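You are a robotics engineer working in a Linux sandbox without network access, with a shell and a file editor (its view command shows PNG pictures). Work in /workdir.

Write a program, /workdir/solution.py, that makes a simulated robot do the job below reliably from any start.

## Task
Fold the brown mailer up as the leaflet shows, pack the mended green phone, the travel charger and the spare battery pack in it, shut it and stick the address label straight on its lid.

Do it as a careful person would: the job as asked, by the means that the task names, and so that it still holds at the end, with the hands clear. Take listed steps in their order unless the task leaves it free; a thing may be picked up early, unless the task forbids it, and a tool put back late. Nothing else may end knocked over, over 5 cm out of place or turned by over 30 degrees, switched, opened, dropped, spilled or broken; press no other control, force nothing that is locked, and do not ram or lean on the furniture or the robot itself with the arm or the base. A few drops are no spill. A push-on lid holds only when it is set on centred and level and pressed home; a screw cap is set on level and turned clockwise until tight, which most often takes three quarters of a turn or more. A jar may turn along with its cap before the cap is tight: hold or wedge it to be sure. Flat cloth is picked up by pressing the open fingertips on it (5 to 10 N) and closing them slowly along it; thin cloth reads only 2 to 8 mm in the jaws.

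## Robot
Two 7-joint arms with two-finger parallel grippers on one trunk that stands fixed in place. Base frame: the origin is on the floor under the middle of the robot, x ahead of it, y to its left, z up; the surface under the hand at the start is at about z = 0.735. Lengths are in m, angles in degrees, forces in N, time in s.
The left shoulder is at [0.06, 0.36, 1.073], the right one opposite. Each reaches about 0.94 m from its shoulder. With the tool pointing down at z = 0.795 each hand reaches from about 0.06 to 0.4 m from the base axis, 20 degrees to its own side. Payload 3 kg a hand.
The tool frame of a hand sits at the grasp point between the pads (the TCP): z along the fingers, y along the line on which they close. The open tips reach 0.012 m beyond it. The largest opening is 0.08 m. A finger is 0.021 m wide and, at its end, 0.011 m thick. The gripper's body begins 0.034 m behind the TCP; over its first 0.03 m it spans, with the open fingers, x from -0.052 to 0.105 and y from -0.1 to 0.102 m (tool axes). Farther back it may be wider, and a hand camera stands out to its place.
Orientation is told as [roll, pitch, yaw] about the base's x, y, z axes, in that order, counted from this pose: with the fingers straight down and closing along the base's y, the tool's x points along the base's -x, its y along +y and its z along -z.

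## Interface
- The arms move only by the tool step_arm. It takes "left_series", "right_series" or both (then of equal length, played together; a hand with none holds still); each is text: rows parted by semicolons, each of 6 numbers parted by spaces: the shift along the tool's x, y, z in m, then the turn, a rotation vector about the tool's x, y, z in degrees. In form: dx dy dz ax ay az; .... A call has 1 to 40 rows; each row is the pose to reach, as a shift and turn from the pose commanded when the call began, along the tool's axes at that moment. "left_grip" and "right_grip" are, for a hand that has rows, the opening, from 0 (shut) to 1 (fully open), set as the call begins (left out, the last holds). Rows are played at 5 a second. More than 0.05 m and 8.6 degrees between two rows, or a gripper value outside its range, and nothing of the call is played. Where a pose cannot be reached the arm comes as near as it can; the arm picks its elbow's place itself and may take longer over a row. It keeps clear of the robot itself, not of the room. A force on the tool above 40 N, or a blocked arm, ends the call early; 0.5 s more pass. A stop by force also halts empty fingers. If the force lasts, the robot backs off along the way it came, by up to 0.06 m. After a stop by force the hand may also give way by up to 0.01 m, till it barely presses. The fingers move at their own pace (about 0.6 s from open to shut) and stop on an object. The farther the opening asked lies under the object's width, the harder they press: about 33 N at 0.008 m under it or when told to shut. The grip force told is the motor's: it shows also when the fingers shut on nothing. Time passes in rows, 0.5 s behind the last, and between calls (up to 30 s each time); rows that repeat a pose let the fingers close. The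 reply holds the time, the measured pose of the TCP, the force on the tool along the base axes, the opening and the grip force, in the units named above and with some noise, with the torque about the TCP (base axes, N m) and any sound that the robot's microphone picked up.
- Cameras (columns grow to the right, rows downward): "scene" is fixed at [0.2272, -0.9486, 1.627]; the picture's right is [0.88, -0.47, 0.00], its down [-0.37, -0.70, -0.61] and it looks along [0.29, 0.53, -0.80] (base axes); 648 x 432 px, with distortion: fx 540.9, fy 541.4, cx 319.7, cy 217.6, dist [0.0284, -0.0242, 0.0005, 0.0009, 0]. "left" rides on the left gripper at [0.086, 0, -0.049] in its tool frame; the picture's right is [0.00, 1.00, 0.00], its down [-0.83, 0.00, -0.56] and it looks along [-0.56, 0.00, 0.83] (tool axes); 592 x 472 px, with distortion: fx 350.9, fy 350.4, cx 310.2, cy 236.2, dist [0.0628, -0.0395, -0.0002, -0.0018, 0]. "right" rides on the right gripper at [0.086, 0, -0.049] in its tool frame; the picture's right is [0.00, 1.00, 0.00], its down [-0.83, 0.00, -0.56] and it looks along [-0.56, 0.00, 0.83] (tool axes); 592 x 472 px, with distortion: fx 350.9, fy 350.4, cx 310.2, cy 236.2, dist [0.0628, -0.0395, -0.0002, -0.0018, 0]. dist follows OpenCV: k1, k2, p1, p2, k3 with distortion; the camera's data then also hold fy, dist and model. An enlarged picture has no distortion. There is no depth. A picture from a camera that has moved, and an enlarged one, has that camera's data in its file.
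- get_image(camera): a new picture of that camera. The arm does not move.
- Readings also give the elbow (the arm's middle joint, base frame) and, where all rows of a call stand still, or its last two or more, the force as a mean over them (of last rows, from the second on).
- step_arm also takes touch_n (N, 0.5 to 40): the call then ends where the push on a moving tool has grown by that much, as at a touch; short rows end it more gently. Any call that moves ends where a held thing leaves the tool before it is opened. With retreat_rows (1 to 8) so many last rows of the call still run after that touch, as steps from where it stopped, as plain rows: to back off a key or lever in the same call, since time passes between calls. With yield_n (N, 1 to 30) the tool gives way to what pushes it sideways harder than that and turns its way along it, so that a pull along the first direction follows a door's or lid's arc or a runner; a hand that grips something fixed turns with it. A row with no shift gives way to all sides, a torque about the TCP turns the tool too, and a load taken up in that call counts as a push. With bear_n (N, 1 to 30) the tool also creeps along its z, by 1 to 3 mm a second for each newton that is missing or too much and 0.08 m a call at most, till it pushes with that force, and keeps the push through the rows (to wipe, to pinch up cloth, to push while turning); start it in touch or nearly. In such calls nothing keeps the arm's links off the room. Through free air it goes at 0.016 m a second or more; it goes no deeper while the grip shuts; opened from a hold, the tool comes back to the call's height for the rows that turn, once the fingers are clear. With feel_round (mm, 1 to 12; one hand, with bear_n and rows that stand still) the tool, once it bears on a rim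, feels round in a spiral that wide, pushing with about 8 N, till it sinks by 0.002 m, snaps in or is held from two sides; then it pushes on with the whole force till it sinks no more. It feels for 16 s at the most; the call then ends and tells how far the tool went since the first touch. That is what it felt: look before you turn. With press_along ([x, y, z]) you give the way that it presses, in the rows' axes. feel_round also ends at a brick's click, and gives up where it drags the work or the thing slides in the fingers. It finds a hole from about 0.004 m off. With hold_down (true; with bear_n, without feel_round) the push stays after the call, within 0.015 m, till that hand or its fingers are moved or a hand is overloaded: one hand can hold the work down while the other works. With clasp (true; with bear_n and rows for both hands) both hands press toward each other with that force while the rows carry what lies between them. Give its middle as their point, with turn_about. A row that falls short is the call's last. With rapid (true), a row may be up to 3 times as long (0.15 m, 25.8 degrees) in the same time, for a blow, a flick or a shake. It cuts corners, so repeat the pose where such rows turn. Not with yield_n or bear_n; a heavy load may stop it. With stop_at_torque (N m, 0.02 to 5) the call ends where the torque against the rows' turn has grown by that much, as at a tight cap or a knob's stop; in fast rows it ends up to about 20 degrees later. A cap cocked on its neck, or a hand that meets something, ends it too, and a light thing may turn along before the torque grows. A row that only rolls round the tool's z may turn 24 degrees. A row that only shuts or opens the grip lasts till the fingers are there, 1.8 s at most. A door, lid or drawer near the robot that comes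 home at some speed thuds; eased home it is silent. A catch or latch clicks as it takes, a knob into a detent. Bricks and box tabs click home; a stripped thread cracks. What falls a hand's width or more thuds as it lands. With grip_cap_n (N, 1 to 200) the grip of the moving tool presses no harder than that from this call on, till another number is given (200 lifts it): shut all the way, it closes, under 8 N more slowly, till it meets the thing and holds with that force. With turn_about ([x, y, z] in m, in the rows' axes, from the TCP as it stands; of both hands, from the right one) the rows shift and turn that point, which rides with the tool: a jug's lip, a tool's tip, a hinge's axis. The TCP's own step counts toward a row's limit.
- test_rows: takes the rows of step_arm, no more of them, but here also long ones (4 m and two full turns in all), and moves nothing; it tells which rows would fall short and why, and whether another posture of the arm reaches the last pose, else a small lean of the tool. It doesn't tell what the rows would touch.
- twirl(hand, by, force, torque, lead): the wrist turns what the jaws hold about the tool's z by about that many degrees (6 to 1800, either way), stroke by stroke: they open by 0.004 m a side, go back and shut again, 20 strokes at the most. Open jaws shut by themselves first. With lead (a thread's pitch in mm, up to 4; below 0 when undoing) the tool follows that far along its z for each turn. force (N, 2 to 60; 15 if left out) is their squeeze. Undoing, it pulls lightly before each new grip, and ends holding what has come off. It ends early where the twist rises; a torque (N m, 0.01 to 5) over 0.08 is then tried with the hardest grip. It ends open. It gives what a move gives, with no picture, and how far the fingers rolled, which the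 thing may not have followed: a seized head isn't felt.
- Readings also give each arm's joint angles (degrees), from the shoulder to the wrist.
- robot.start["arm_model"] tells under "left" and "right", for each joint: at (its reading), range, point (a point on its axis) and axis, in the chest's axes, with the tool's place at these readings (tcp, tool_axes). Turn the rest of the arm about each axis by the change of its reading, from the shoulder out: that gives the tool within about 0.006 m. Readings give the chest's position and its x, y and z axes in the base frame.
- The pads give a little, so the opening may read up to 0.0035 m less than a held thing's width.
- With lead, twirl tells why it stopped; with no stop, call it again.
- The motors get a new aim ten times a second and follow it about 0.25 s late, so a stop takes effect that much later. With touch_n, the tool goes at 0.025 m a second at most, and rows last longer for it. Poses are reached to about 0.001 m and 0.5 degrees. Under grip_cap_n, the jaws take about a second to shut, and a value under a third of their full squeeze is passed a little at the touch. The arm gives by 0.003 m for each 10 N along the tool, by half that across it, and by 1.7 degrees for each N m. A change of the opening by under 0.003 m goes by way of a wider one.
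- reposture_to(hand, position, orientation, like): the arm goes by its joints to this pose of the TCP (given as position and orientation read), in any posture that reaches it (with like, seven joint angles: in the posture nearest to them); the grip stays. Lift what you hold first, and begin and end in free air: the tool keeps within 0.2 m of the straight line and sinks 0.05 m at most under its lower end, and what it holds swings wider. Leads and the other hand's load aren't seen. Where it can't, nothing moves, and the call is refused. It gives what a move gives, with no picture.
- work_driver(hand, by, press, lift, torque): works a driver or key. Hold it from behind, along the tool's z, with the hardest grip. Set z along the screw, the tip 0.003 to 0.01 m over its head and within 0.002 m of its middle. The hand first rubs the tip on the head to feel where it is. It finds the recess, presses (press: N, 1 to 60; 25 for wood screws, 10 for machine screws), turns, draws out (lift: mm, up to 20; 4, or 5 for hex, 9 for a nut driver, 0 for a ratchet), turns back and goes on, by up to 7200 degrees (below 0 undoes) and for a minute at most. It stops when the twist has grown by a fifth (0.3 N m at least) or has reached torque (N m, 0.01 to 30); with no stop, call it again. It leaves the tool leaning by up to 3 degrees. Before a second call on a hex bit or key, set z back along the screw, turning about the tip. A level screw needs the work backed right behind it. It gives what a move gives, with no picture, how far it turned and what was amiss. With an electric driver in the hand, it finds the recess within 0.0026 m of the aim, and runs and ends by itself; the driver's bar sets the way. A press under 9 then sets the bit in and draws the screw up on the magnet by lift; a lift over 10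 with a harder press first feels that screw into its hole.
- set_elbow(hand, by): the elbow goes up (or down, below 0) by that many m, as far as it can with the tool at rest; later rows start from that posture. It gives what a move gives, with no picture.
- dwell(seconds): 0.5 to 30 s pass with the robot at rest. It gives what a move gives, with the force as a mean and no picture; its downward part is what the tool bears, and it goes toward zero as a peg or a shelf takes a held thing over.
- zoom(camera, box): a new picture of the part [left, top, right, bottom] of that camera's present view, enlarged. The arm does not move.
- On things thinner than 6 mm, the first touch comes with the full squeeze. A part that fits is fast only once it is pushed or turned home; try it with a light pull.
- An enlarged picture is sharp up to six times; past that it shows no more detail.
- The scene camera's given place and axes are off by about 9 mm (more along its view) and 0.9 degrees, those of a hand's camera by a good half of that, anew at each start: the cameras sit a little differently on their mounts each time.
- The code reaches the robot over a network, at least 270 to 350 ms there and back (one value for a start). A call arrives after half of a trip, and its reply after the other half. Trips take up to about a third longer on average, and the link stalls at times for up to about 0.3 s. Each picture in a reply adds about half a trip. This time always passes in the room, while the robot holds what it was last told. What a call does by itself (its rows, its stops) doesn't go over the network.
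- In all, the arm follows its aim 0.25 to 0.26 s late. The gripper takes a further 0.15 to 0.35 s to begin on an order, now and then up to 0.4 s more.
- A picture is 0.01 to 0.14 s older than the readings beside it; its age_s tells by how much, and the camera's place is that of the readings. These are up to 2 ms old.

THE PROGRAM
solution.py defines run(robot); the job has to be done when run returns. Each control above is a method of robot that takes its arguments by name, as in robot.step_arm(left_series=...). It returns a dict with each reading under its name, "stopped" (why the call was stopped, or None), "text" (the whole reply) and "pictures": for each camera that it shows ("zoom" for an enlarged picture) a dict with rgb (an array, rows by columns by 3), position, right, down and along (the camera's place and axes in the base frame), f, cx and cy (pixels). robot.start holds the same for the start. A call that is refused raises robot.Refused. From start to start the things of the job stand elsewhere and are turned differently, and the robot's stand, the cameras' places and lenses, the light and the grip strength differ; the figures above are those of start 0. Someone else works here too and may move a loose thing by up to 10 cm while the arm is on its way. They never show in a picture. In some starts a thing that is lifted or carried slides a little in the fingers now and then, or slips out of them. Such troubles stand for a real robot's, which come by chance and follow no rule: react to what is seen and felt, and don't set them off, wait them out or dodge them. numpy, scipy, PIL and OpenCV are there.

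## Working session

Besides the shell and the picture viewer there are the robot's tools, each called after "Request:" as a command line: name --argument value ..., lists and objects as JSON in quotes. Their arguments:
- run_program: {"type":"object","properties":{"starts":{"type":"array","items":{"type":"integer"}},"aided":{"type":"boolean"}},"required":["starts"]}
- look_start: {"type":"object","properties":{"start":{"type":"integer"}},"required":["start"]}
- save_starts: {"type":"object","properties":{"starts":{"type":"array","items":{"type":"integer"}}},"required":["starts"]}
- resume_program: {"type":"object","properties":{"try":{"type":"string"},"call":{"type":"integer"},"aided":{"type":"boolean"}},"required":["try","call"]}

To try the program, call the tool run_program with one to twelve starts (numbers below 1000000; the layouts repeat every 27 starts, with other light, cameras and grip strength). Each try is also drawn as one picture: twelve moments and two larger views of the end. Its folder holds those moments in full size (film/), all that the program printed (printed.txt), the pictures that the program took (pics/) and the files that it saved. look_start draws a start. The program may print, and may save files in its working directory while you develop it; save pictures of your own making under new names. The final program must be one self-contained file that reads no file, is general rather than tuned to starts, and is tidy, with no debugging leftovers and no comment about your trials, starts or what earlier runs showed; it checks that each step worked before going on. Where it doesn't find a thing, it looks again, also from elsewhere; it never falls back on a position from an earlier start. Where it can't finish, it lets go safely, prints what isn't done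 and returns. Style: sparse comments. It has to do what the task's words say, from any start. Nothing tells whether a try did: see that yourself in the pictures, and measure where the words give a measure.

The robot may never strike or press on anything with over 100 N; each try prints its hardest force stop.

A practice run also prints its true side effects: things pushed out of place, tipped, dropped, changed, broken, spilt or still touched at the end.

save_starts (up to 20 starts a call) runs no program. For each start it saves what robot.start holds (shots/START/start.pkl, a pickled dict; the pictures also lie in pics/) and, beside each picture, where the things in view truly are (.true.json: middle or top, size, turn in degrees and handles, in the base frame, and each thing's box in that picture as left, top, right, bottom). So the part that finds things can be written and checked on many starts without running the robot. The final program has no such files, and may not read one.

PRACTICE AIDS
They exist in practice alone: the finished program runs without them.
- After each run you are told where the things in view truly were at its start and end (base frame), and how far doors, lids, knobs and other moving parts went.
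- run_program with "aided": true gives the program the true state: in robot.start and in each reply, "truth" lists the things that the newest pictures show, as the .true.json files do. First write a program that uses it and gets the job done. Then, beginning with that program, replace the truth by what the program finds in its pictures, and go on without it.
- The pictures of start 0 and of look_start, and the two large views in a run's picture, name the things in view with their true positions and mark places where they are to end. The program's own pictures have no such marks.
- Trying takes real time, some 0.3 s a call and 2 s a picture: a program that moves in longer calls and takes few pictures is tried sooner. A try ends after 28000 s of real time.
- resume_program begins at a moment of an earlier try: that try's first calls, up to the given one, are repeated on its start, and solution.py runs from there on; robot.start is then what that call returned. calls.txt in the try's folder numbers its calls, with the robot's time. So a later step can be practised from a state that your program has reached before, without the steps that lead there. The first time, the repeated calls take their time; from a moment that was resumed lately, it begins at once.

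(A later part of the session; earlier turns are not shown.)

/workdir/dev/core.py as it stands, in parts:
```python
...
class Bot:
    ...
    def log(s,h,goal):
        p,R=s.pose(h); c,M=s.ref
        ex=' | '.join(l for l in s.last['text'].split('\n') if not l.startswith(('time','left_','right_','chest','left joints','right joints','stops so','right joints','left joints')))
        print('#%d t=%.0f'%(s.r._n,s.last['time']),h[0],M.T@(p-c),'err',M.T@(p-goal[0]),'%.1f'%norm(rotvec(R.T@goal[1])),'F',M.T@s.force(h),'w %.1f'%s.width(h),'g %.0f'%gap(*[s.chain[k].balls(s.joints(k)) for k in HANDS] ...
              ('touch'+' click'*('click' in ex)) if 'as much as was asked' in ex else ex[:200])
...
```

```bash
cd /workdir; cat > h.sh <<'E'
#!/bin/bash
# h.sh run_start from to [width]: log lines between call numbers
awk -v a=$2 -v b=$3 '/^#[0-9]/{n=substr($1,2)+0} n>=a&&n<=b' /workdir/runs/$1/log.txt | grep -vE "^   q |^STATE|^>>  " | sed -E 's/\(\[([0-9.-]+), ([0-9.-]+), [0-9.]+\], /(\1 \2 /; s/ +/ /g; s/\[ /[/g; s/ t=[0-9]+//; s/ g [0-9]+//' | cut -c1-${4:-130} | grep -vE "^#.*err \[-?[012]\.[0-9]? -?[012]\.[0-9]? -?[012]\.[0-9]? ?\] 0.. F \[-?[01]\.[0-9]? -?[01]\.[0-9]? -?[01]\.[0-9]? ?\] w [0-9.]+ $"
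E
chmod +x h.sh; ./h.sh 092_start7 249 385
```

```text
 support 0.82 311
>> SEE inspect #262 [542.3 -367.4] 78.1 err [-0.5 0.8] 0.1 BW=86/79 FW=85/85 L=4/1
#268 l [167.9 0.7 17.4] err [-0.1 0.7 9.5] 0.2 F [-0.2 0.4 0.4] w 59.6 touch
#269 l [167.8 -0. 16.6] err [-0.2 -0. -0.8] 0.1 F [4.6 8.5 19.4] w 60.1 
#270 l [167.9 0. 16.6] err [-2. -3.5 0. ] 0.4 F [-0.2 2.9 29.4] w 60.1 
 support 0.76 240
>> SEE inspect #273 [543.1 -367.9] 77.8 err [0.3 0.2] -0.3 BW=85/79 FW=85/85 L=4/1
>> back ear start LBE=-12 (0.545 -0.368 78.0, 0)
>> back ear bent BW=71 FW=85 LBE=153 (0.545 -0.368 78.0, 0)
>> back ear rest LFE=-10 (0.545 -0.368 78.0, 0)
#285 r [-141.4 -100.1 69.3] err [-3.1 0.8 -0.5] 0.1 F [-0.2 -0.3 -0.4] w 0.2 
>> front ear 88 LBE=82 LFE=82 (0.545 -0.368 78.0, 0)
>> front ear between LBE=82 LFE=42 (0.545 -0.368 78.0, 0)
>> front ear 100 LBE=82 LFE=125 (0.545 -0.368 78.0, 0)
>> front ear bent FW=71 LBE=82 LFE=153 (0.545 -0.368 78.0, 0)
>> front ear rest LBE=82 LFE=83 (0.545 -0.368 78.0, 0)
#297 r [-111.7 -25.1 288.9] err [4.8 1.1 -1.1] 0.2 F [-0.6 -0.1 -0.4] w 0.2 
 support 0.61 317
 support 0.33 251
 support 0.33 251
>> SEE WRONG BAD #300 [543.1 -367.9] 77.8 err [-0.3 0.2] -0.5 BW=85/71 FW=85/69 L=4/1
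>> STEP locking the left wall at time 643.3
#303 l [168.6 0.2 16.6] err [0.1 0. 0. ] 0.0 F [-1.9 0.5 29.9] w 60.1 
>> ears done LFE=83 (0.545 -0.368 78.0, 0)
#308 r [-229.5 -24.2 13.1] err [-4.9 -0.2 1.2] 0.2 F [-1.6 -1.2 0.2] w 0.2 touch
#310 r [-229. -23.6 11. ] err [-2.5 0.4 0.6] 0.4 F [-4.4 0. 1.7] w 0.2 
#311 r [-227.9 -23.8 10.3] err [-3.2 0.2 -0.1] 0.5 F [-7.5 0.1 0.4] w 0.2 
#312 r [-227.5 -23.7 10.5] err [-3.4 0.3 0.1] 0.5 F [-7.3 -0.7 -0. ] w 0.2 
#313 r [-227. -23.8 10.5] err [-3.5 0.2 0.1] 0.5 F [-8.7 0.4 -0.2] w 0.2 
#314 r [-227.3 -24.3 15.6] err [-4.1 -0.3 -0.3] 0.5 F [-8. -0.5 -0.1] w 0.2 
#315 r [-204.7 -23.2 56.6] err [-1.5 0.8 0.6] 0.3 F [-2.2 -1.9 -0.3] w 0.2 
>> pried True LFE=83 LIW=-14 LOW=-14 LWT=-28 RIW=7 ROW=5 RWT=7 (0.547 -0.36 78.0, 19)
>> side pried LFE=83 LOW=3 LWT=-9 (0.545 -0.367 78.0, 0)
#320 r [-49.8 -62.3 56.8] err [0.2 0.7 0.8] 0.4 F [-0.4 -4.9 0.6] w 0.2 
>> FW pushed FW=93 LBE=82 LFE=83 LWT=-8 (0.542 -0.367 77.0, 0)
>> BW pushed BW=92 L=7 TF=26 (0.542 -0.367 77.0, 0)
#324 r [-227.1 -23. 257.4] err [2.9 -3. -2.6] 0.1 F [0.6 -0.2 0.6] w 0.2 
>> squared BW=87 FW=86 (0.542 -0.367 77.0, 0)
>> side 24 LFE=83 LWT=-8 (0.543 -0.367 77.0, 0)
>> side up LBE=82 LFE=83 (0.543 -0.367 77.0, 0)
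>> side 45 FW=86 LBE=82 LFE=83 (0.543 -0.367 77.0, 0)
>> side 95 LBE=82 LFE=83 LWT=-8 (0.543 -0.367 77.0, 0)
>> side rolled FW=85 LBE=82 LFE=85 LWT=-8 (0.543 -0.367 77.0, 0)
#346 r [-90.1 -10.7 35.9] err [-0.1 -0.7 8.1] 1.3 F [0.3 7. 21.8] w 3.0 
>> side pressed FW=88 LBE=82 LFE=89 LOW=3 LWT=-8 (0.544 -0.367 78.0, 0)
#348 r [-89.7 -11.6 34.9] err [0.3 -1.6 11. ] 2.0 F [-1.4 5. 29.5] w 3.0 
>> side pressed FW=88 LBE=82 LFE=89 LOW=3 LWT=-8 (0.544 -0.367 78.0, 0)
#350 r [-90.5 -9.9 37.2] err [-0.5 0.1 1.4] 0.3 F [0.8 -0.2 2.2] w 14.9 
#351 r [-90.6 -11.8 33.9] err [-0.6 -1.8 8.1] 1.9 F [1.1 -0.9 21.4] w 14.9 
>> side home FW=87 LBE=82 LFE=88 LOW=3 LWT=-8 (0.544 -0.367 78.0, 0)
#353 r [-90.1 -9.8 43.6] err [-0.1 0.2 -1.2] 0.5 F [1.1 -2.9 -1.2] w 2.4 
#354 r [-90.7 -10.1 35.9] err [-0.7 -0.1 8.1] 0.9 F [-2.4 7.2 21.9] w 2.7 
>> side pressed FW=85 LBE=82 LFE=89 LOW=3 LWT=-8 (0.542 -0.367 77.0, 0)
#356 r [-90.3 -10.9 34.8] err [-0.3 -0.9 10.9] 1.4 F [-3. 9.1 29.3] w 2.7 
>> side pressed FW=85 LBE=82 LFE=89 LOW=3 LWT=-8 (0.542 -0.367 77.0, 0)
#358 r [-91.2 -10.2 36.6] err [-1.2 -0.2 0.8] 0.5 F [1.3 -0.3 4.2] w 14.7 
#359 r [-91. -13.1 33.8] err [-1. -3.1 8. ] 1.7 F [-1.4 -1.4 19.7] w 14.7 
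>> side home FW=83 LBE=82 LFE=88 LOW=3 LWT=-8 (0.542 -0.367 77.0, 0)
#361 r [-90.7 -11.1 44.5] err [-0.7 -1.1 -0.3] 0.4 F [0.5 -2.8 -1.2] w 2.4 
#362 r [-91.3 -10.9 35.2] err [-1.3 -0.9 7.4] 1.0 F [-1.6 3.1 19.3] w 2.6 
>> side pressed FW=82 LBE=82 LFE=88 LOW=3 LWT=-8 (0.54 -0.367 77.0, 0)
#364 r [-91. -11.5 34. ] err [-1. -1.5 10.2] 1.6 F [-3.7 2.8 27. ] w 2.6 
>> side pressed FW=81 LBE=82 LFE=88 LOW=3 LWT=-8 (0.54 -0.367 77.0, 0)
#367 r [-89.9 -12.6 33.9] err [0.1 -2.6 8.1] 1.7 F [1.1 -2.1 15.7] w 14.9 
>> side home FW=81 LBE=82 LFE=83 LOW=3 LWT=-8 (0.541 -0.367 77.0, 0)
#369 r [-90.5 -11.1 45.6] err [-0.5 -1.1 0.8] 0.6 F [0.1 -3. -1.3] w 2.0 
#370 r [-91.4 -10.3 35.4] err [-1.4 -0.3 7.6] 1.1 F [-3.8 4.9 19.9] w 2.7 
>> side pressed FW=80 LBE=82 LFE=88 LOW=3 LWT=-8 (0.539 -0.367 76.0, 0)
#372 r [-91.3 -11.3 34.2] err [-1.3 -1.3 10.4] 1.4 F [-4.7 5.7 25.6] w 2.8 
>> side pressed FW=80 LBE=82 LFE=88 LOW=3 LWT=-8 (0.539 -0.367 76.0, 0)
#374 r [-91.3 -9.2 36.7] err [-1.3 0.8 0.9] 0.2 F [-1.7 -0.1 2.5] w 14.7 
#375 r [-91.2 -13.1 33.5] err [-1.2 -3.1 7.7] 1.5 F [-5.5 -3.6 18.4] w 14.7 
>> side home FW=78 LBE=82 LFE=88 LOW=3 LWT=-8 (0.539 -0.367 76.0, 0)
>> TROUBLE no click
#378 r [-91.2 -26.2 73.9] err [0.1 2.8 -7. ] 1.6 F [0.8 -0.3 -0.3] w 28.8 
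#379 r [-87.1 -30. 285.1] err [4.1 -1. -11.9] 1.4 F [0.5 0.4 0.4] w 28.8 
#380 l [169.6 -2.7 16.6] err [0.8 -2.7 0.2] 0.4 F [-0.5 -2.5 29.8] w 73.2 
#381 l [195.7 4.9 41.2] err [1.5 4.9 -18.3] 0.6 F [0.3 0.8 1. ] w 74.1 
#382 l [193. 5. 291.2] err [-1.2 5. -17.1] 0.7 F [-0.2 -1.1 -0.1] w 74.1 
 support 0.64 227
>> SEE inspect #386 [534.8 -363.7] 76.2 err [-1.9 0.8] -0.8 BW=70/85 FW=76/77 L=0/1
>> AGAIN locking the left wall
```

```bash
cd /workdir; for f in runs/0{5,6,7,8}*_start7/log.txt runs/092_start6/log.txt; do grep -H "side pried" -B1 $f | grep -v "^--" | grep "pried True\|pried False" | sed -E 's/runs\///; s/_start.\/log.txt//' | cut -c1-130; grep -H -A2 "pried True" $f | grep -B2 "side pried" | grep "pried True" | sed -E 's/runs\///; s/_start.\/log.txt//' | cut -c1-140; done | sort -u | tail -12; ./h.sh 092_start6 530 720 | grep -v "hover\|item\|support" | cut -c1-110 | head -70
```

```text
#530 r [-42.2 279.2 11.5] err [-0.2 7.7 0.8] 0.2 F [0.1 1.2 -0.8] w 0.2 touch
#531 r [-42.3 278.9 11.1] err [-0.3 2.7 0.4] 0.4 F [-1. 3.9 1.2] w 0.2 
#532 r [-42.2 278.4 10.9] err [-0.2 4.9 0.2] 0.7 F [0. 10.7 2.5] w 0.2 
#533 r [-43.1 277.7 15.1] err [-1.1 4.5 -1.1] 0.7 F [-0.8 10.1 -0.7] w 0.2 
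#534 r [-42.8 255.9 55.1] err [-0.8 3.4 1.2] 0.4 F [0.1 7.3 3.5] w 0.2 
>> pried True FW=85 TF=54 (0.632 -0.232 153.0, 0)
>> flap rest FW=85 TF=25 (0.632 -0.232 153.0, 0)
#539 l [51.5 134.4 46.7] err [4.4 -0.4 -21.7] 1.0 F [0.2 0.3 0.6] w 69.6 
#542 l [168.9 0.4 17. ] err [-1.1 0.4 9.2] 0.2 F [0.5 0.3 0. ] w 59.7 touch
#543 l [168.8 0.3 16.7] err [-1.2 0.3 -0.3] 0.5 F [5.8 -2.4 19.4] w 59.6 
#544 l [168.8 0.3 16.7] err [-3.6 1.3 0. ] 0.9 F [3.9 -1.1 30.2] w 59.6 
>> BW 20 FW=85 L=8 TF=32 (0.632 -0.232 153.0, 0)
#547 r [-14.1 105.6 159.5] err [0.9 0.2 0.9] 0.2 F [-0.3 2.1 1.9] w 0.2 
>> BW 77 BW=69 L=11 TF=28 (0.632 -0.232 153.0, 0)
>> BW 105 BW=105 (0.632 -0.232 153.0, 0)
#551 r [-14.1 32.6 50.8] err [0.9 1.6 0.3] 0.4 F [-1.3 2.5 0.5] w 0.2 
#552 r [-14.2 23. 45. ] err [0.8 3.4 2.8] 0.2 F [2.2 8.2 8.3] w 0.2 
 wall 140.5
#553 r [-14. 20.8 42.9] err [1. 3.8 3.3] 0.3 F [2.4 9.9 10.1] w 0.2 
 wall 143.9
#554 r [-13.9 18.8 40.8] err [1.1 3.9 4.4] 0.3 F [3.8 12.1 13.4] w 0.2 
 wall 146.9
#555 r [-13.9 17.3 38.5] err [1.1 4.1 5.5] 0.1 F [7.2 14.2 18. ] w 0.2 
 wall 149.9
#556 r [-14. 16.2 37. ] err [1. 3.4 5. ] 0.2 F [6.3 13.5 16.4] w 0.2 
 wall 151.8
>> BW bent BW=152 FW=85 L=-6 LBE=-41 RBE=-41 RLW=-24 (0.632 -0.231 153.0, 0)
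#558 r [-14.6 110.5 53.6] err [0.4 -2.6 -5.8] 0.2 F [-0.5 1.2 -0.2] w 0.2 
>> BW rest BW=145 L=4 LBE=-26 RBE=-26 RLW=-17 (0.632 -0.231 153.0, 0)
#560 l [170.5 0.5 51.5] err [1.7 0.4 -17.2] 1.8 F [-1.1 -0.3 0.8] w 59.7 
#563 r [-16.2 110.8 280.8] err [-1.2 -2.3 -9.2] 0.2 F [-0.2 0.1 0.3] w 0.2 
>> SEE WRONG inspect #566 [635.1 -230.1] 152.5 err [1.1 -0.7] -0.5 BW=97/89 FW=84/84 L=3/2 TF=-8/25
>> STEP folding the left ears in at time 1076.9
 detour [115.5 93. 73.3 53.4 38.1 27.6 22.5 22.9 28.9 40.5 57.4 79.4]
#575 r [-29.1 116.4 48.3] err [-0.7 0.7 0.5] 0.2 F [-0.2 -0.4 2.2] w 2.6 
 detour [80. 32.2 -2.4 -21.6 -35.5 -42. -34.8 -26.1 -2.4 34.9 79.7 115.2]
>> SEE inspect #583 [547. -364.] 78.0 err [0.4 0.4] -0.0 BW=88/80 FW=85/85 L=1/0
#589 l [167.7 0.2 17.2] err [-0.3 0.2 9.3] 0.2 F [1.1 0.1 -0.2] w 59.7 touch
#590 l [167.7 -0.5 16.5] err [-0.3 -0.5 -0.7] 0.1 F [4.3 8.9 19.7] w 59.6 
#591 l [167.8 -0.5 16.5] err [-2. -4.2 0. ] 0.2 F [0.6 2.9 29.8] w 59.6 
>> SEE inspect #594 [547.2 -364.7] 77.9 err [0.3 -0.4] -0.3 BW=87/80 FW=85/85 L=1/0
>> back ear start LBE=-18 RBE=-18 (0.546 -0.367 78.0, 1)
>> back ear bent BW=73 FW=84 LBE=151 RBE=-18 (0.546 -0.367 78.0, 0)
>> back ear rest LFE=-9 RBE=-18 RLW=-8 (0.546 -0.367 78.0, 0)
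>> front ear 88 LBE=80 LFE=86 RBE=-18 (0.546 -0.367 78.0, 0)
>> front ear between LBE=80 LFE=43 RBE=-18 (0.546 -0.367 78.0, 0)
>> front ear 100 FW=78 LBE=80 LFE=132 RBE=-18 (0.546 -0.367 78.0, 0)
>> front ear bent FW=71 LBE=80 LFE=156 RBE=-18 (0.546 -0.367 78.0, 0)
>> front ear rest LBE=80 LFE=85 RBE=-18 (0.546 -0.367 78.0, 0)
>> SEE WRONG BAD #621 [547.2 -364.7] 77.9 err [-0.1 -0.4] -0.1 BW=87/73 FW=85/70 L=1/0
>> STEP locking the left wall at time 1190.7
#624 l [167.9 -0.7 16.5] err [0. -0.1 0. ] 0.1 F [0.5 2.1 29.8] w 59.7 
>> ears done LFE=85 RBE=-18 RLW=-8 (0.546 -0.367 78.0, 0)
#630 r [-233. -24.5 10.8] err [-8.9 -0.5 -0.5] 0.3 F [-1.8 -0.2 0. ] w 0.0 touch
#631 r [-232.5 -24.4 10.9] err [-2.3 -0.4 -0.4] 0.3 F [-6.5 -1.6 0.7] w 0.0 
#632 r [-232.5 -24.2 11.3] err [-3.3 -0.2 0. ] 0.4 F [-8.4 -1.3 0.1] w 0.0 
#633 r [-232.1 -24.1 17.5] err [-3. -0.1 0.7] 0.3 F [-8.3 -0.1 0. ] w 0.0 
#634 r [-211.3 -24.3 58.3] err [-2.3 -0.3 1.4] 0.4 F [-4.9 -0.9 3.8] w 0.0 
>> pried True LBE=80 LFE=85 LIW=37 LWT=14 RBE=-18 (0.546 -0.367 78.0, 0)
>> side pried LFE=85 LIW=15 RBE=-18 RLW=-8 (0.546 -0.367 78.0, 0)
>> FW pushed BW=73 FW=93 LBE=80 LFE=85 RBE=-18 (0.546 -0.367 78.0, 0)
>> BW pushed BW=93 L=5 RBE=-18 RLW=-8 TF=26 (0.546 -0.367 78.0, 0)
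>> squared BW=89 FW=86 RBE=-18 RLW=-8 (0.546 -0.367 78.0, 0)
>> side 24 LFE=85 LIW=38 LOW=16 LWT=14 RBE=-18 (0.546 -0.367 78.0, 1)
>> side up LFE=86 LIW=62 LOW=70 LWT=13 RBE=-18 (0.546 -0.367 78.0, 0)
>> side 45 LFE=87 LIW=66 LOW=73 LWT=13 RBE=-18 (0.546 -0.367 78.0, 0)
>> side 95 LBE=88 LFE=88 LIW=98 LOW=82 LWT=11 (0.546 -0.366 78.0, 0)
#659 r [-70.4 -10.6 66.1] err [0.4 -0.6 1.1] 0.2 F [-2.4 -0.1 2.2] w 52.0 
#660 r [-74.5 -10.8 58. ] err [0.3 -0.8 1. ] 0.1 F [-1.5 -0.6 3. ] w 44.5 
#661 r [-74.7 -11.1 45.6] err [0.1 -1.1 0.6] 0.1 F [-0.8 -1.1 3. ] w 44.5 
```

```bash
cd /workdir; ls; wc -l dev/*.py | tail -40; nproc; cat mk.sh g.sh h.sh
```

```text
__pycache__
data
dev
dry.py
g.sh
h.sh
l.sh
l2.sh
m.py
mk.sh
pics
runs
shots
solution.py
start0
tmp
    49 dev/arm.py
     1 dev/armdata.py
   178 dev/core.py
    46 dev/debug.py
     1 dev/e0.py
    33 dev/e1.py
    22 dev/e10.py
    33 dev/e11.py
    15 dev/e12.py
    30 dev/e13.py
    48 dev/e14.py
    20 dev/e15.py
    49 dev/e16.py
    28 dev/e17.py
    29 dev/e18.py
    50 dev/e19.py
    27 dev/e2.py
     6 dev/e20.py
    24 dev/e21.py
    27 dev/e22.py
    44 dev/e23.py
    11 dev/e24.py
    32 dev/e25.py
     1 dev/e26.py
    11 dev/e27.py
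    42 dev/e3.py
    15 dev/e4.py
    44 dev/e5.py
    40 dev/e6.py
    42 dev/e7.py
    33 dev/e8.py
    33 dev/e9.py
   167 dev/eyes.py
   297 dev/fold.py
   314 dev/job.py
    91 dev/kin.py
   108 dev/lib.py
    43 dev/model.py
    33 dev/plan.py
  2117 total
2
#!/bin/bash
# mk.sh eNN [dry-start]
cd /workdir; cat dev/core.py dev/arm.py dev/armdata.py dev/model.py dev/eyes.py dev/plan.py dev/fold.py dev/job.py dev/debug.py dev/$1.py > solution.py
if [ -n "$2" ]; then OMP_NUM_THREADS=1 python3 dry.py $2; fi
#!/bin/bash
# g.sh pattern [width] : grep logs of the last batch
n=${R:-$(ls /workdir/runs | tail -1 | cut -c1-3)}
for d in /workdir/runs/${n}_*; do echo "== $(basename $d) $(tail -1 $d/printed.txt | cut -c1-150)"; grep -E "$1" $d/log.txt | cut -c1-${2:-150}; done
#!/bin/bash
# h.sh run_start from to [width]: log lines between call numbers
awk -v a=$2 -v b=$3 '/^#[0-9]/{n=substr($1,2)+0} n>=a&&n<=b' /workdir/runs/$1/log.txt | grep -vE "^   q |^STATE|^>>  " | sed -E 's/\(\[([0-9.-]+), ([0-9.-]+), [0-9.]+\], /(\1 \2 /; s/ +/ /g; s/\[ /[/g; s/ t=[0-9]+//; s/ g [0-9]+//' | cut -c1-${4:-130} | grep -vE "^#.*err \[-?[012]\.[0-9]? -?[012]\.[0-9]? -?[012]\.[0-9]? ?\] 0.. F \[-?[01]\.[0-9]? -?[01]\.[0-9]? -?[01]\.[0-9]? ?\] w [0-9.]+ $"
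```

```bash
cd /workdir; cat dev/core.py dev/arm.py
```

```text
import numpy as np, cv2, time, pickle, itertools
from scipy.spatial.transform import Rotation as Rot
np.set_printoptions(precision=1,suppress=True,linewidth=200)
_log=None
def print(*a):
    global _log
    if _log is None: _log=open('log.txt','w')
    _log.write(' '.join(str(x) for x in a)+'\n'); _log.flush()
def short(k): return ''.join(w[0] for w in k.replace('brown mailer ','').split()).upper()
R0=np.diag([-1.,1.,-1.])
X,Y,UP=np.eye(3)
TABLE,MAT,CARD=735.,737.,738.5
def vec(*p): return np.array(p,float)
HANDS=('left','right')
OTHER=dict(left='right',right='left')
class Trouble(Exception): pass
def sin(a): return np.sin(np.radians(a))
def cos(a): return np.cos(np.radians(a))
def norm(v): return float(np.linalg.norm(v))
def rpy2R(o): return Rot.from_euler('xyz',o,degrees=True).as_matrix()@R0
def R2rpy(R): return Rot.from_matrix(R@R0.T).as_euler('xyz',degrees=True)
def unit(v):
    v=np.array(v,float); return v/norm(v)
def rot(axis,deg): return Rot.from_rotvec(unit(axis)*deg,degrees=True).as_matrix()
def Rz(d): return rot(UP,d)
def rotvec(R): return Rot.from_matrix(R).as_rotvec(degrees=True)
def frame(z,x=None,y=None):
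    z=unit(z)
    if x is not None:
        x=np.array(x,float); x=unit(x-z*(x@z)); return np.c_[x,np.cross(z,x),z]
    y=np.array(y,float); y=unit(y-z*(y@z)); return np.c_[np.cross(y,z),y,z]
def interp(a,b,step=40,ang=8):
    rv=rotvec(a[1].T@b[1])
    n=int(max(1,np.ceil(norm(b[0]-a[0])/step),np.ceil(norm(rv)/ang)))
    return [(a[0]+(b[0]-a[0])*k/n,a[1]@Rot.from_rotvec(rv*k/n,degrees=True).as_matrix()) for k in range(1,n+1)]
class Bot:
    """All lengths in mm."""
    def __init__(s,robot):
        s.r=robot; s.last=robot.start; s.ref=(np.zeros(3),np.eye(3)); s.truth={}; s.sounds=''; s.stale=set()
        s.offset={h:np.zeros(3) for h in HANDS}; s.cmd={h:s.pose(h) for h in HANDS}
        s.chain={h:Chain((robot.start.get('arm_model') or ARM)[h],np.array(robot.start['chest position'])) for h in HANDS}
    def posture(s,h,path,other=None):
        """Joint angles at the first pose from which the arm follows the path with the most room."""
        ch=s.chain[h]; found=[]; now=s.joints(h)
        if other is None: other=s.chain[OTHER[h]].balls(s.joints(OTHER[h]))
        fine=[w for a,b in zip(path,path[1:]) for w in interp(a,b,60,15)]
        for q7 in (-45,-150,60):
            q0=np.array([42,12,0,110,0,58,q7] if h=='left' else [-10,10,0,120,0,50,q7],float)
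            for w in interp(ch.fk(q0)[:2],path[0],80,25): q0,e=ch.ik(*w,q0,n=5,out=20)
            for out in (20,0,40):
                q=ch.ik(*path[0],ch.ik(*path[0],q0,n=15,out=out)[0])[0]
                if any(norm(q-f[1])<8 for f in found): continue
                score=99; r=q
                for w in [path[0]]+fine:
                    r,e=ch.ik(*w,r,n=10)
                    room=np.minimum(r-ch.lim[:,0],ch.lim[:,1]-r).min()
                    score=min(score,min(room,20)-10*max(0,e-.5),gap(ch.balls(r),other)-35)
                found.append((score-.004*np.abs(q-now).sum()-max(0,abs(q[4])-110)/6,q))
        return sorted(found,key=lambda f:-f[0])
    def swing(s,h,p,R,q):
        try: s.last=s.r.reposture_to(hand=h,position=[float(v)/1000 for v in p+s.offset[h]],orientation=[float(v) for v in R2rpy(R)],like=[float(v) for v in q])
        except s.r.Refused as e: print('   refused',q,e); return False
        s.cmd[h]=(np.array(p,float),R); s.stale.discard(h); s.log(h,s.cmd[h]); print('   q',q,s.joints(h))
        if s.last['stopped']: s.sync(h); raise Trouble(s.last['stopped'])
        return True
    def fly(s,h,path):
        """Goes to the first pose of the path in the best posture for it; over the top where the direct way is tight."""
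        p,R=path[0]; ch=s.chain[h]; found=[q for score,q in s.posture(h,path) if score>-25][:3]
        if not found: raise Trouble('out of reach')
        for q in found:
            room=[s.room(ch.balls(v)) for v in np.linspace(s.joints(h),q,12)]
            if min(room)>min(25,room[0]-3,room[-1]-3) and s.swing(h,p,R,q): return
            print('   detour',np.array(room))
            def above(p): return vec(*(p[:2]+np.clip(vec(480,-300 if h=='right' else 50)-p[:2],-90,90)),max(p[2],1100))
            s.go(h,above(s.cmd[h][0]),soft=True)
            if s.swing(h,above(p),R,ch.ik(above(p),R,q)[0]):
                if not s.swing(h,p,R,q): s.go(h,p,R)
                return
        s.go(h,p,R)
    def pose(s,h): return np.array(s.last[h+'_position'])*1000-s.offset[h],rpy2R(s.last[h+'_orientation'])
    def force(s,h): return np.array(s.last.get(h+'_mean force',s.last[h+'_force']))
    def width(s,h): return s.last[h+'_gripper_width']*1000
    def joints(s,h): return np.array(s.last[h+'_joint angles'])
    def heard(s,what): return what in s.sounds
    def sync(s,h): s.cmd[h]=s.pose(h)
    def rows(s,h,poses):
        p0,Ra=s.cmd[h]
        return ';'.join(' '.join('%.5f'%v for v in np.r_[Ra.T@(p-p0)/1000,rotvec(Ra.T@R)]) for p,R in poses)
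    def log(s,h,goal):
        p,R=s.pose(h); c,M=s.ref
        ex=' | '.join(l for l in s.last['text'].split('\n') if not l.startswith(('time','left_','right_','chest','left joints','right joints','stops so','right joints','left joints')))
        print('#%d t=%.0f'%(s.r._n,s.last['time']),h[0],M.T@(p-c),'err',M.T@(p-goal[0]),'%.1f'%norm(rotvec(R.T@goal[1])),'F',M.T@s.force(h),'w %.1f'%s.width(h),'g %.0f'%gap(*[s.chain[k].balls(s.joints(k)) for k in HANDS]),
              ('touch'+' click'*('click' in ex)) if 'as much as was asked' in ex else ex[:200])
    def play(s,paths,grip={},soft=False,loose=False,**kw):
        for attempt in range(12*loose):
            (h,v),=paths.items(); s.play(paths,grip,True,**kw)
            if 'held thing left' not in(s.last['stopped'] or ''):
                if s.last['stopped'] and not soft: raise Trouble(s.last['stopped'])
                return s.last
            p=s.pose(h)[0]; i=int(np.argmin([norm(w[0]-p) for w in v]))
            paths={h:interp(s.cmd[h],v[i])+v[i+1:]}
            if grip.get(h) is None or abs(grip[h]-s.width(h))<3.5: grip={}
        n=max(len(v) for v in paths.values())
        paths={h:v+[v[-1]]*(n-len(v)) for h,v in paths.items()}
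        for i in range(0,n,40):
            a={h+'_series':s.rows(h,v[i:i+40]) for h,v in paths.items()}
            if i==0: a.update({h+'_grip':min(1,g/80) for h,g in grip.items() if g is not None})
            old=dict(s.cmd)
            s.last=s.r.step_arm(**a,**kw); s.sounds+=' '.join(l for l in s.last['text'].split('\n') if 'heard' in l)
            for h,v in paths.items():
                goal=s.cmd[h]=v[i:i+40][-1]; p=s.pose(h)[0]
                s.log(h,goal)
                if s.last['stopped']:
                    line=[old[h]]+v[i:i+40]
                    fine=[q for u,w in zip(line,line[1:]) for q in interp(u,w,.1,.2)]+[old[h]]
                    s.cmd[h]=min(fine,key=lambda q:norm(q[0]-p))
                    if 'as much as was asked' not in s.last['text']: s.sync(h); s.stale.add(h)
                elif h in s.stale and norm(s.force(h))<2 and norm(goal[0]-old[h][0])>30: s.sync(h); s.stale.discard(h)
                elif 'bear_n' in kw:
                    d=old[h][1]@np.array(kw.get('press_along',[0,0,1.]))
                    s.cmd[h]=(goal[0]+d*(d@(p-goal[0])),goal[1])
            if 'out of reach' in s.last['text']:
                for h in paths: s.sync(h)
                print([s.joints(h) for h in HANDS])
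                if not soft: raise Trouble('out of reach')
            if s.last['stopped']:
                if not soft and 'as much as was asked' not in s.last['text']: raise Trouble(s.last['stopped'])
                break
        return s.last
    def via(s,h,poses,grip=None,step=40,ang=8,hold=0,**kw):
        path=[];cur=s.cmd[h]
        for q in poses:
            q=(np.array(q[0],float),q[1]); path+=interp(cur,q,step,ang); cur=q
        return s.play({h:path+[path[-1]]*hold},{h:grip},**kw)
    def go(s,h,p,R=None,**kw): return s.via(h,[(p,s.cmd[h][1] if R is None else R)],**kw)
    def shift(s,h,d,**kw): return s.go(h,s.cmd[h][0]+d,**kw)
    def exact(s,h,p,R=None,tol=.6,n=2,**kw):
        R=s.cmd[h][1] if R is None else R
        s.go(h,p,R,hold=1,**kw)
        for i in range(n):
            if norm(s.pose(h)[0]-p)<tol: break
            s.sync(h); s.go(h,p,R,hold=1)
        s.sync(h)
    def touch(s,h,d,force=2,step=1):
        return bool(s.shift(h,d,touch_n=force,step=step,soft=True)['stopped'])
    def pic(s,cam,box=None,show=False):
        r=s.r.get_image(camera=cam) if box is None else s.r.zoom(camera=cam,box=[float(v) for v in box])
        if 'truth' in r:
            s.truth={t['name']:t for t in r['truth']}; s.pic_n=s.r._n
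            if show: print('  pic #%d'%s.r._n,cam,' '.join('%s=%.0f'%(short(k),t['now']) for k,t in sorted(s.truth.items()) if 'now' in t),[(t['centre'],t['yaw'],t['tilt']) for k,t in s.truth.items() if k=='brown mailer'])
        return list(r['pictures'].values())[0]
def project(pic,P):
    R=np.array([pic['right'],pic['down'],pic['along']]);q=(np.array(P)-np.array(pic['position'])*1000)@R.T
    z=np.maximum(q[...,2],1);x=q[...,0]/z;y=q[...,1]/z
    if pic.get('dist') is not None:
        k1,k2,p1,p2,k3=pic['dist'];r2=np.minimum(x*x+y*y,1.6);g=1+k1*r2+k2*r2**2+k3*r2**3
        x,y=x*g+2*p1*x*y+p2*(r2+2*x*x),y*g+p1*(r2+2*y*y)+2*p2*x*y
    return np.stack([pic['f']*x+pic['cx'],pic.get('fy',pic['f'])*y+pic['cy']],-1)
def zoom_at(b,cam,ref,P,half):
    u,v=project(ref,P); H,W=ref['rgb'].shape[:2]; hh=half*H/W
    u=np.clip(u,half,W-half); v=np.clip(v,hh,H-hh)
    return b.pic(cam,[u-half,v-hh,u+half,v+hh])
def blank_pose(truth):
    piv={'back wall':(0,51.3),'front wall':(0,-51.3)}
    T={t['name']:t for t in truth}; m=T['brown mailer']
    flat=all(abs(t.get('now',0))<2 for t in truth)
    if flat: piv.update({'lid':(0,112.2),'tuck flap':(0,212.2)})
    for n,g in(('left',-1),('right',1)):
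        piv.update({n+' outer wall':(g*93.3,0)})
        if flat: piv.update({n+' back ear':(g*90,82.7),n+' front ear':(g*90,-82.7),n+' inner wall':(g*161.1,0),n+' wall top':(g*154.4,0),n+' lid wing':(g*82,160.7)})
    A=[(0,0)];B=[m['centre'][:2]]
    for k,v in piv.items():
        if 'brown mailer '+k in T: A.append(v);B.append(T['brown mailer '+k]['pivot'][:2])
    A=np.array(A);B=np.array(B)*1000
    a=(A-A.mean(0))@[1,1j];bb=(B-B.mean(0))@[1,1j]
    yaw=np.degrees(np.angle((bb*a.conj()).sum())) if len(A)>3 else m['yaw']
    M=Rz(yaw); c=B.mean(0)-M[:2,:2]@A.mean(0)
    return np.r_[c,738.5],M
def skew(a): return np.array([[0,-a[2],a[1]],[a[2],0,-a[0]],[-a[1],a[0],0]])
HAND_BALLS=np.array([(0,y,-52,19) for y in np.linspace(-84,84,9)]+[(0,y*.93,-78,26 if abs(y)>50 else 32) for y in np.linspace(-84,84,9)]
    +[(0,0,-115,46),(0,0,-140,46),(0,0,-170,46),(0,-62,-120,28),(0,62,-120,28),(92,0,-58,22),(68,0,-75,12),(48,0,-90,12),(-40,0,-52,22),(-40,0,-66,22)])
class Chain:
    def __init__(s,model,chest):
        s.at=np.array(model['at']);s.lim=np.array(model['range'])
        s.pt=(np.array(model['point'])+chest)*1000;s.ax=np.array([unit(a) for a in model['axis']])
        s.p=(np.array(model['tcp'])+chest)*1000;s.R=np.array(model['tool_axes']).T
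        s.K=[skew(a) for a in s.ax];s.KK=[k@k for k in s.K]
    def fk(s,q):
        R=np.eye(3);t=np.zeros(3);P=np.empty((7,3));A=np.empty((7,3))
        for i,d in enumerate(np.radians(q-s.at)):
            P[i]=R@s.pt[i]+t;A[i]=R@s.ax[i]
            R=R@(np.eye(3)+np.sin(d)*s.K[i]+(1-np.cos(d))*s.KK[i]);t=P[i]-R@s.pt[i]
        return R@s.p+t,R@s.R,P,A
    def ik(s,p,R,q,n=40,out=None):
        q=np.array(q,float);lo=s.lim[:,0]+2;hi=s.lim[:,1]-2
        for i in range(n):
            pp,RR,P,A=s.fk(q)
            e=np.r_[p-pp,300*np.radians(rotvec(R@RR.T))]
            J=np.vstack([np.cross(A,pp-P).T,300*A.T])
            if out is not None:
                side=unit(np.cross(UP,P[4]-P[0]))*np.sign(P[0,1])
                e=np.r_[e,.3*(sin(out)*norm(np.cross(unit(P[4]-P[0]),P[3]-P[0]))-side@(P[3]-P[0]))]
                J=np.vstack([J,.3*np.r_[np.cross(A[:3],P[3]-P[:3])@side,0,0,0,0]])
            if norm(e)<.2: break
            d=J.T@np.linalg.solve(J@J.T+100*np.eye(len(e)),e)
            stuck=((q<=lo)&(d<0))|((q>=hi)&(d>0))
            if stuck.any():
                J[:,stuck]=0;d=J.T@np.linalg.solve(J@J.T+100*np.eye(len(e)),e)
            d=np.degrees(d);d*=min(1,15/np.abs(d).max())
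            q=np.clip(q+d,lo,hi)
        return q,norm(e[:6])
    def balls(s,q):
        p,R,P,A=s.fk(q)
        w=P[5];z=R[:,2];k=p-z*207
        ex=[(w,55),(k,50),(k-z*35,50),((w+k)/2,50)]
        up=-A[4] if A[4]@(w-P[3])>0 else A[4]
        side=-A[5]*np.sign(P[0,1])
        ex+=[(w+side*75,55),(w+side*82+up*70,42),(w+side*68+up*140,42),(w-side*15,52)]
        ex+=[(w+up*d,60) for d in(200,260,320)]+[(P[3]+A[3]*d,62) for d in(-60,0,60)]
        return np.vstack([np.c_[p+HAND_BALLS[:,:3]@R.T,HAND_BALLS[:,3]],[np.r_[a,r] for a,r in ex]])
def gap(a,b): return (np.linalg.norm(a[:,None,:3]-b[None,:,:3],axis=2)-a[:,None,3]-b[None,:,3]).min()
def shadow(chain,q,width):
    """Balls that cover all that an arm can hide from a camera."""
    p,R,P,A=chain.fk(q)
    fingers=np.array([(0,g*(width/2+y),z,r) for g in(-1,1) for y,z,r in((6,4,11),(9,-8,13),(16,-22,15),(20,-34,16))])
    upper=[np.r_[P[1]+(P[3]-P[1])*k,75] for k in(0,.25,.5,.75)]+[np.r_[P[1]-UP*d,85] for d in(100,200,300)]
    return np.vstack([chain.balls(q),np.c_[p+fingers[:,:3]@R.T,fingers[:,3]],upper])
```

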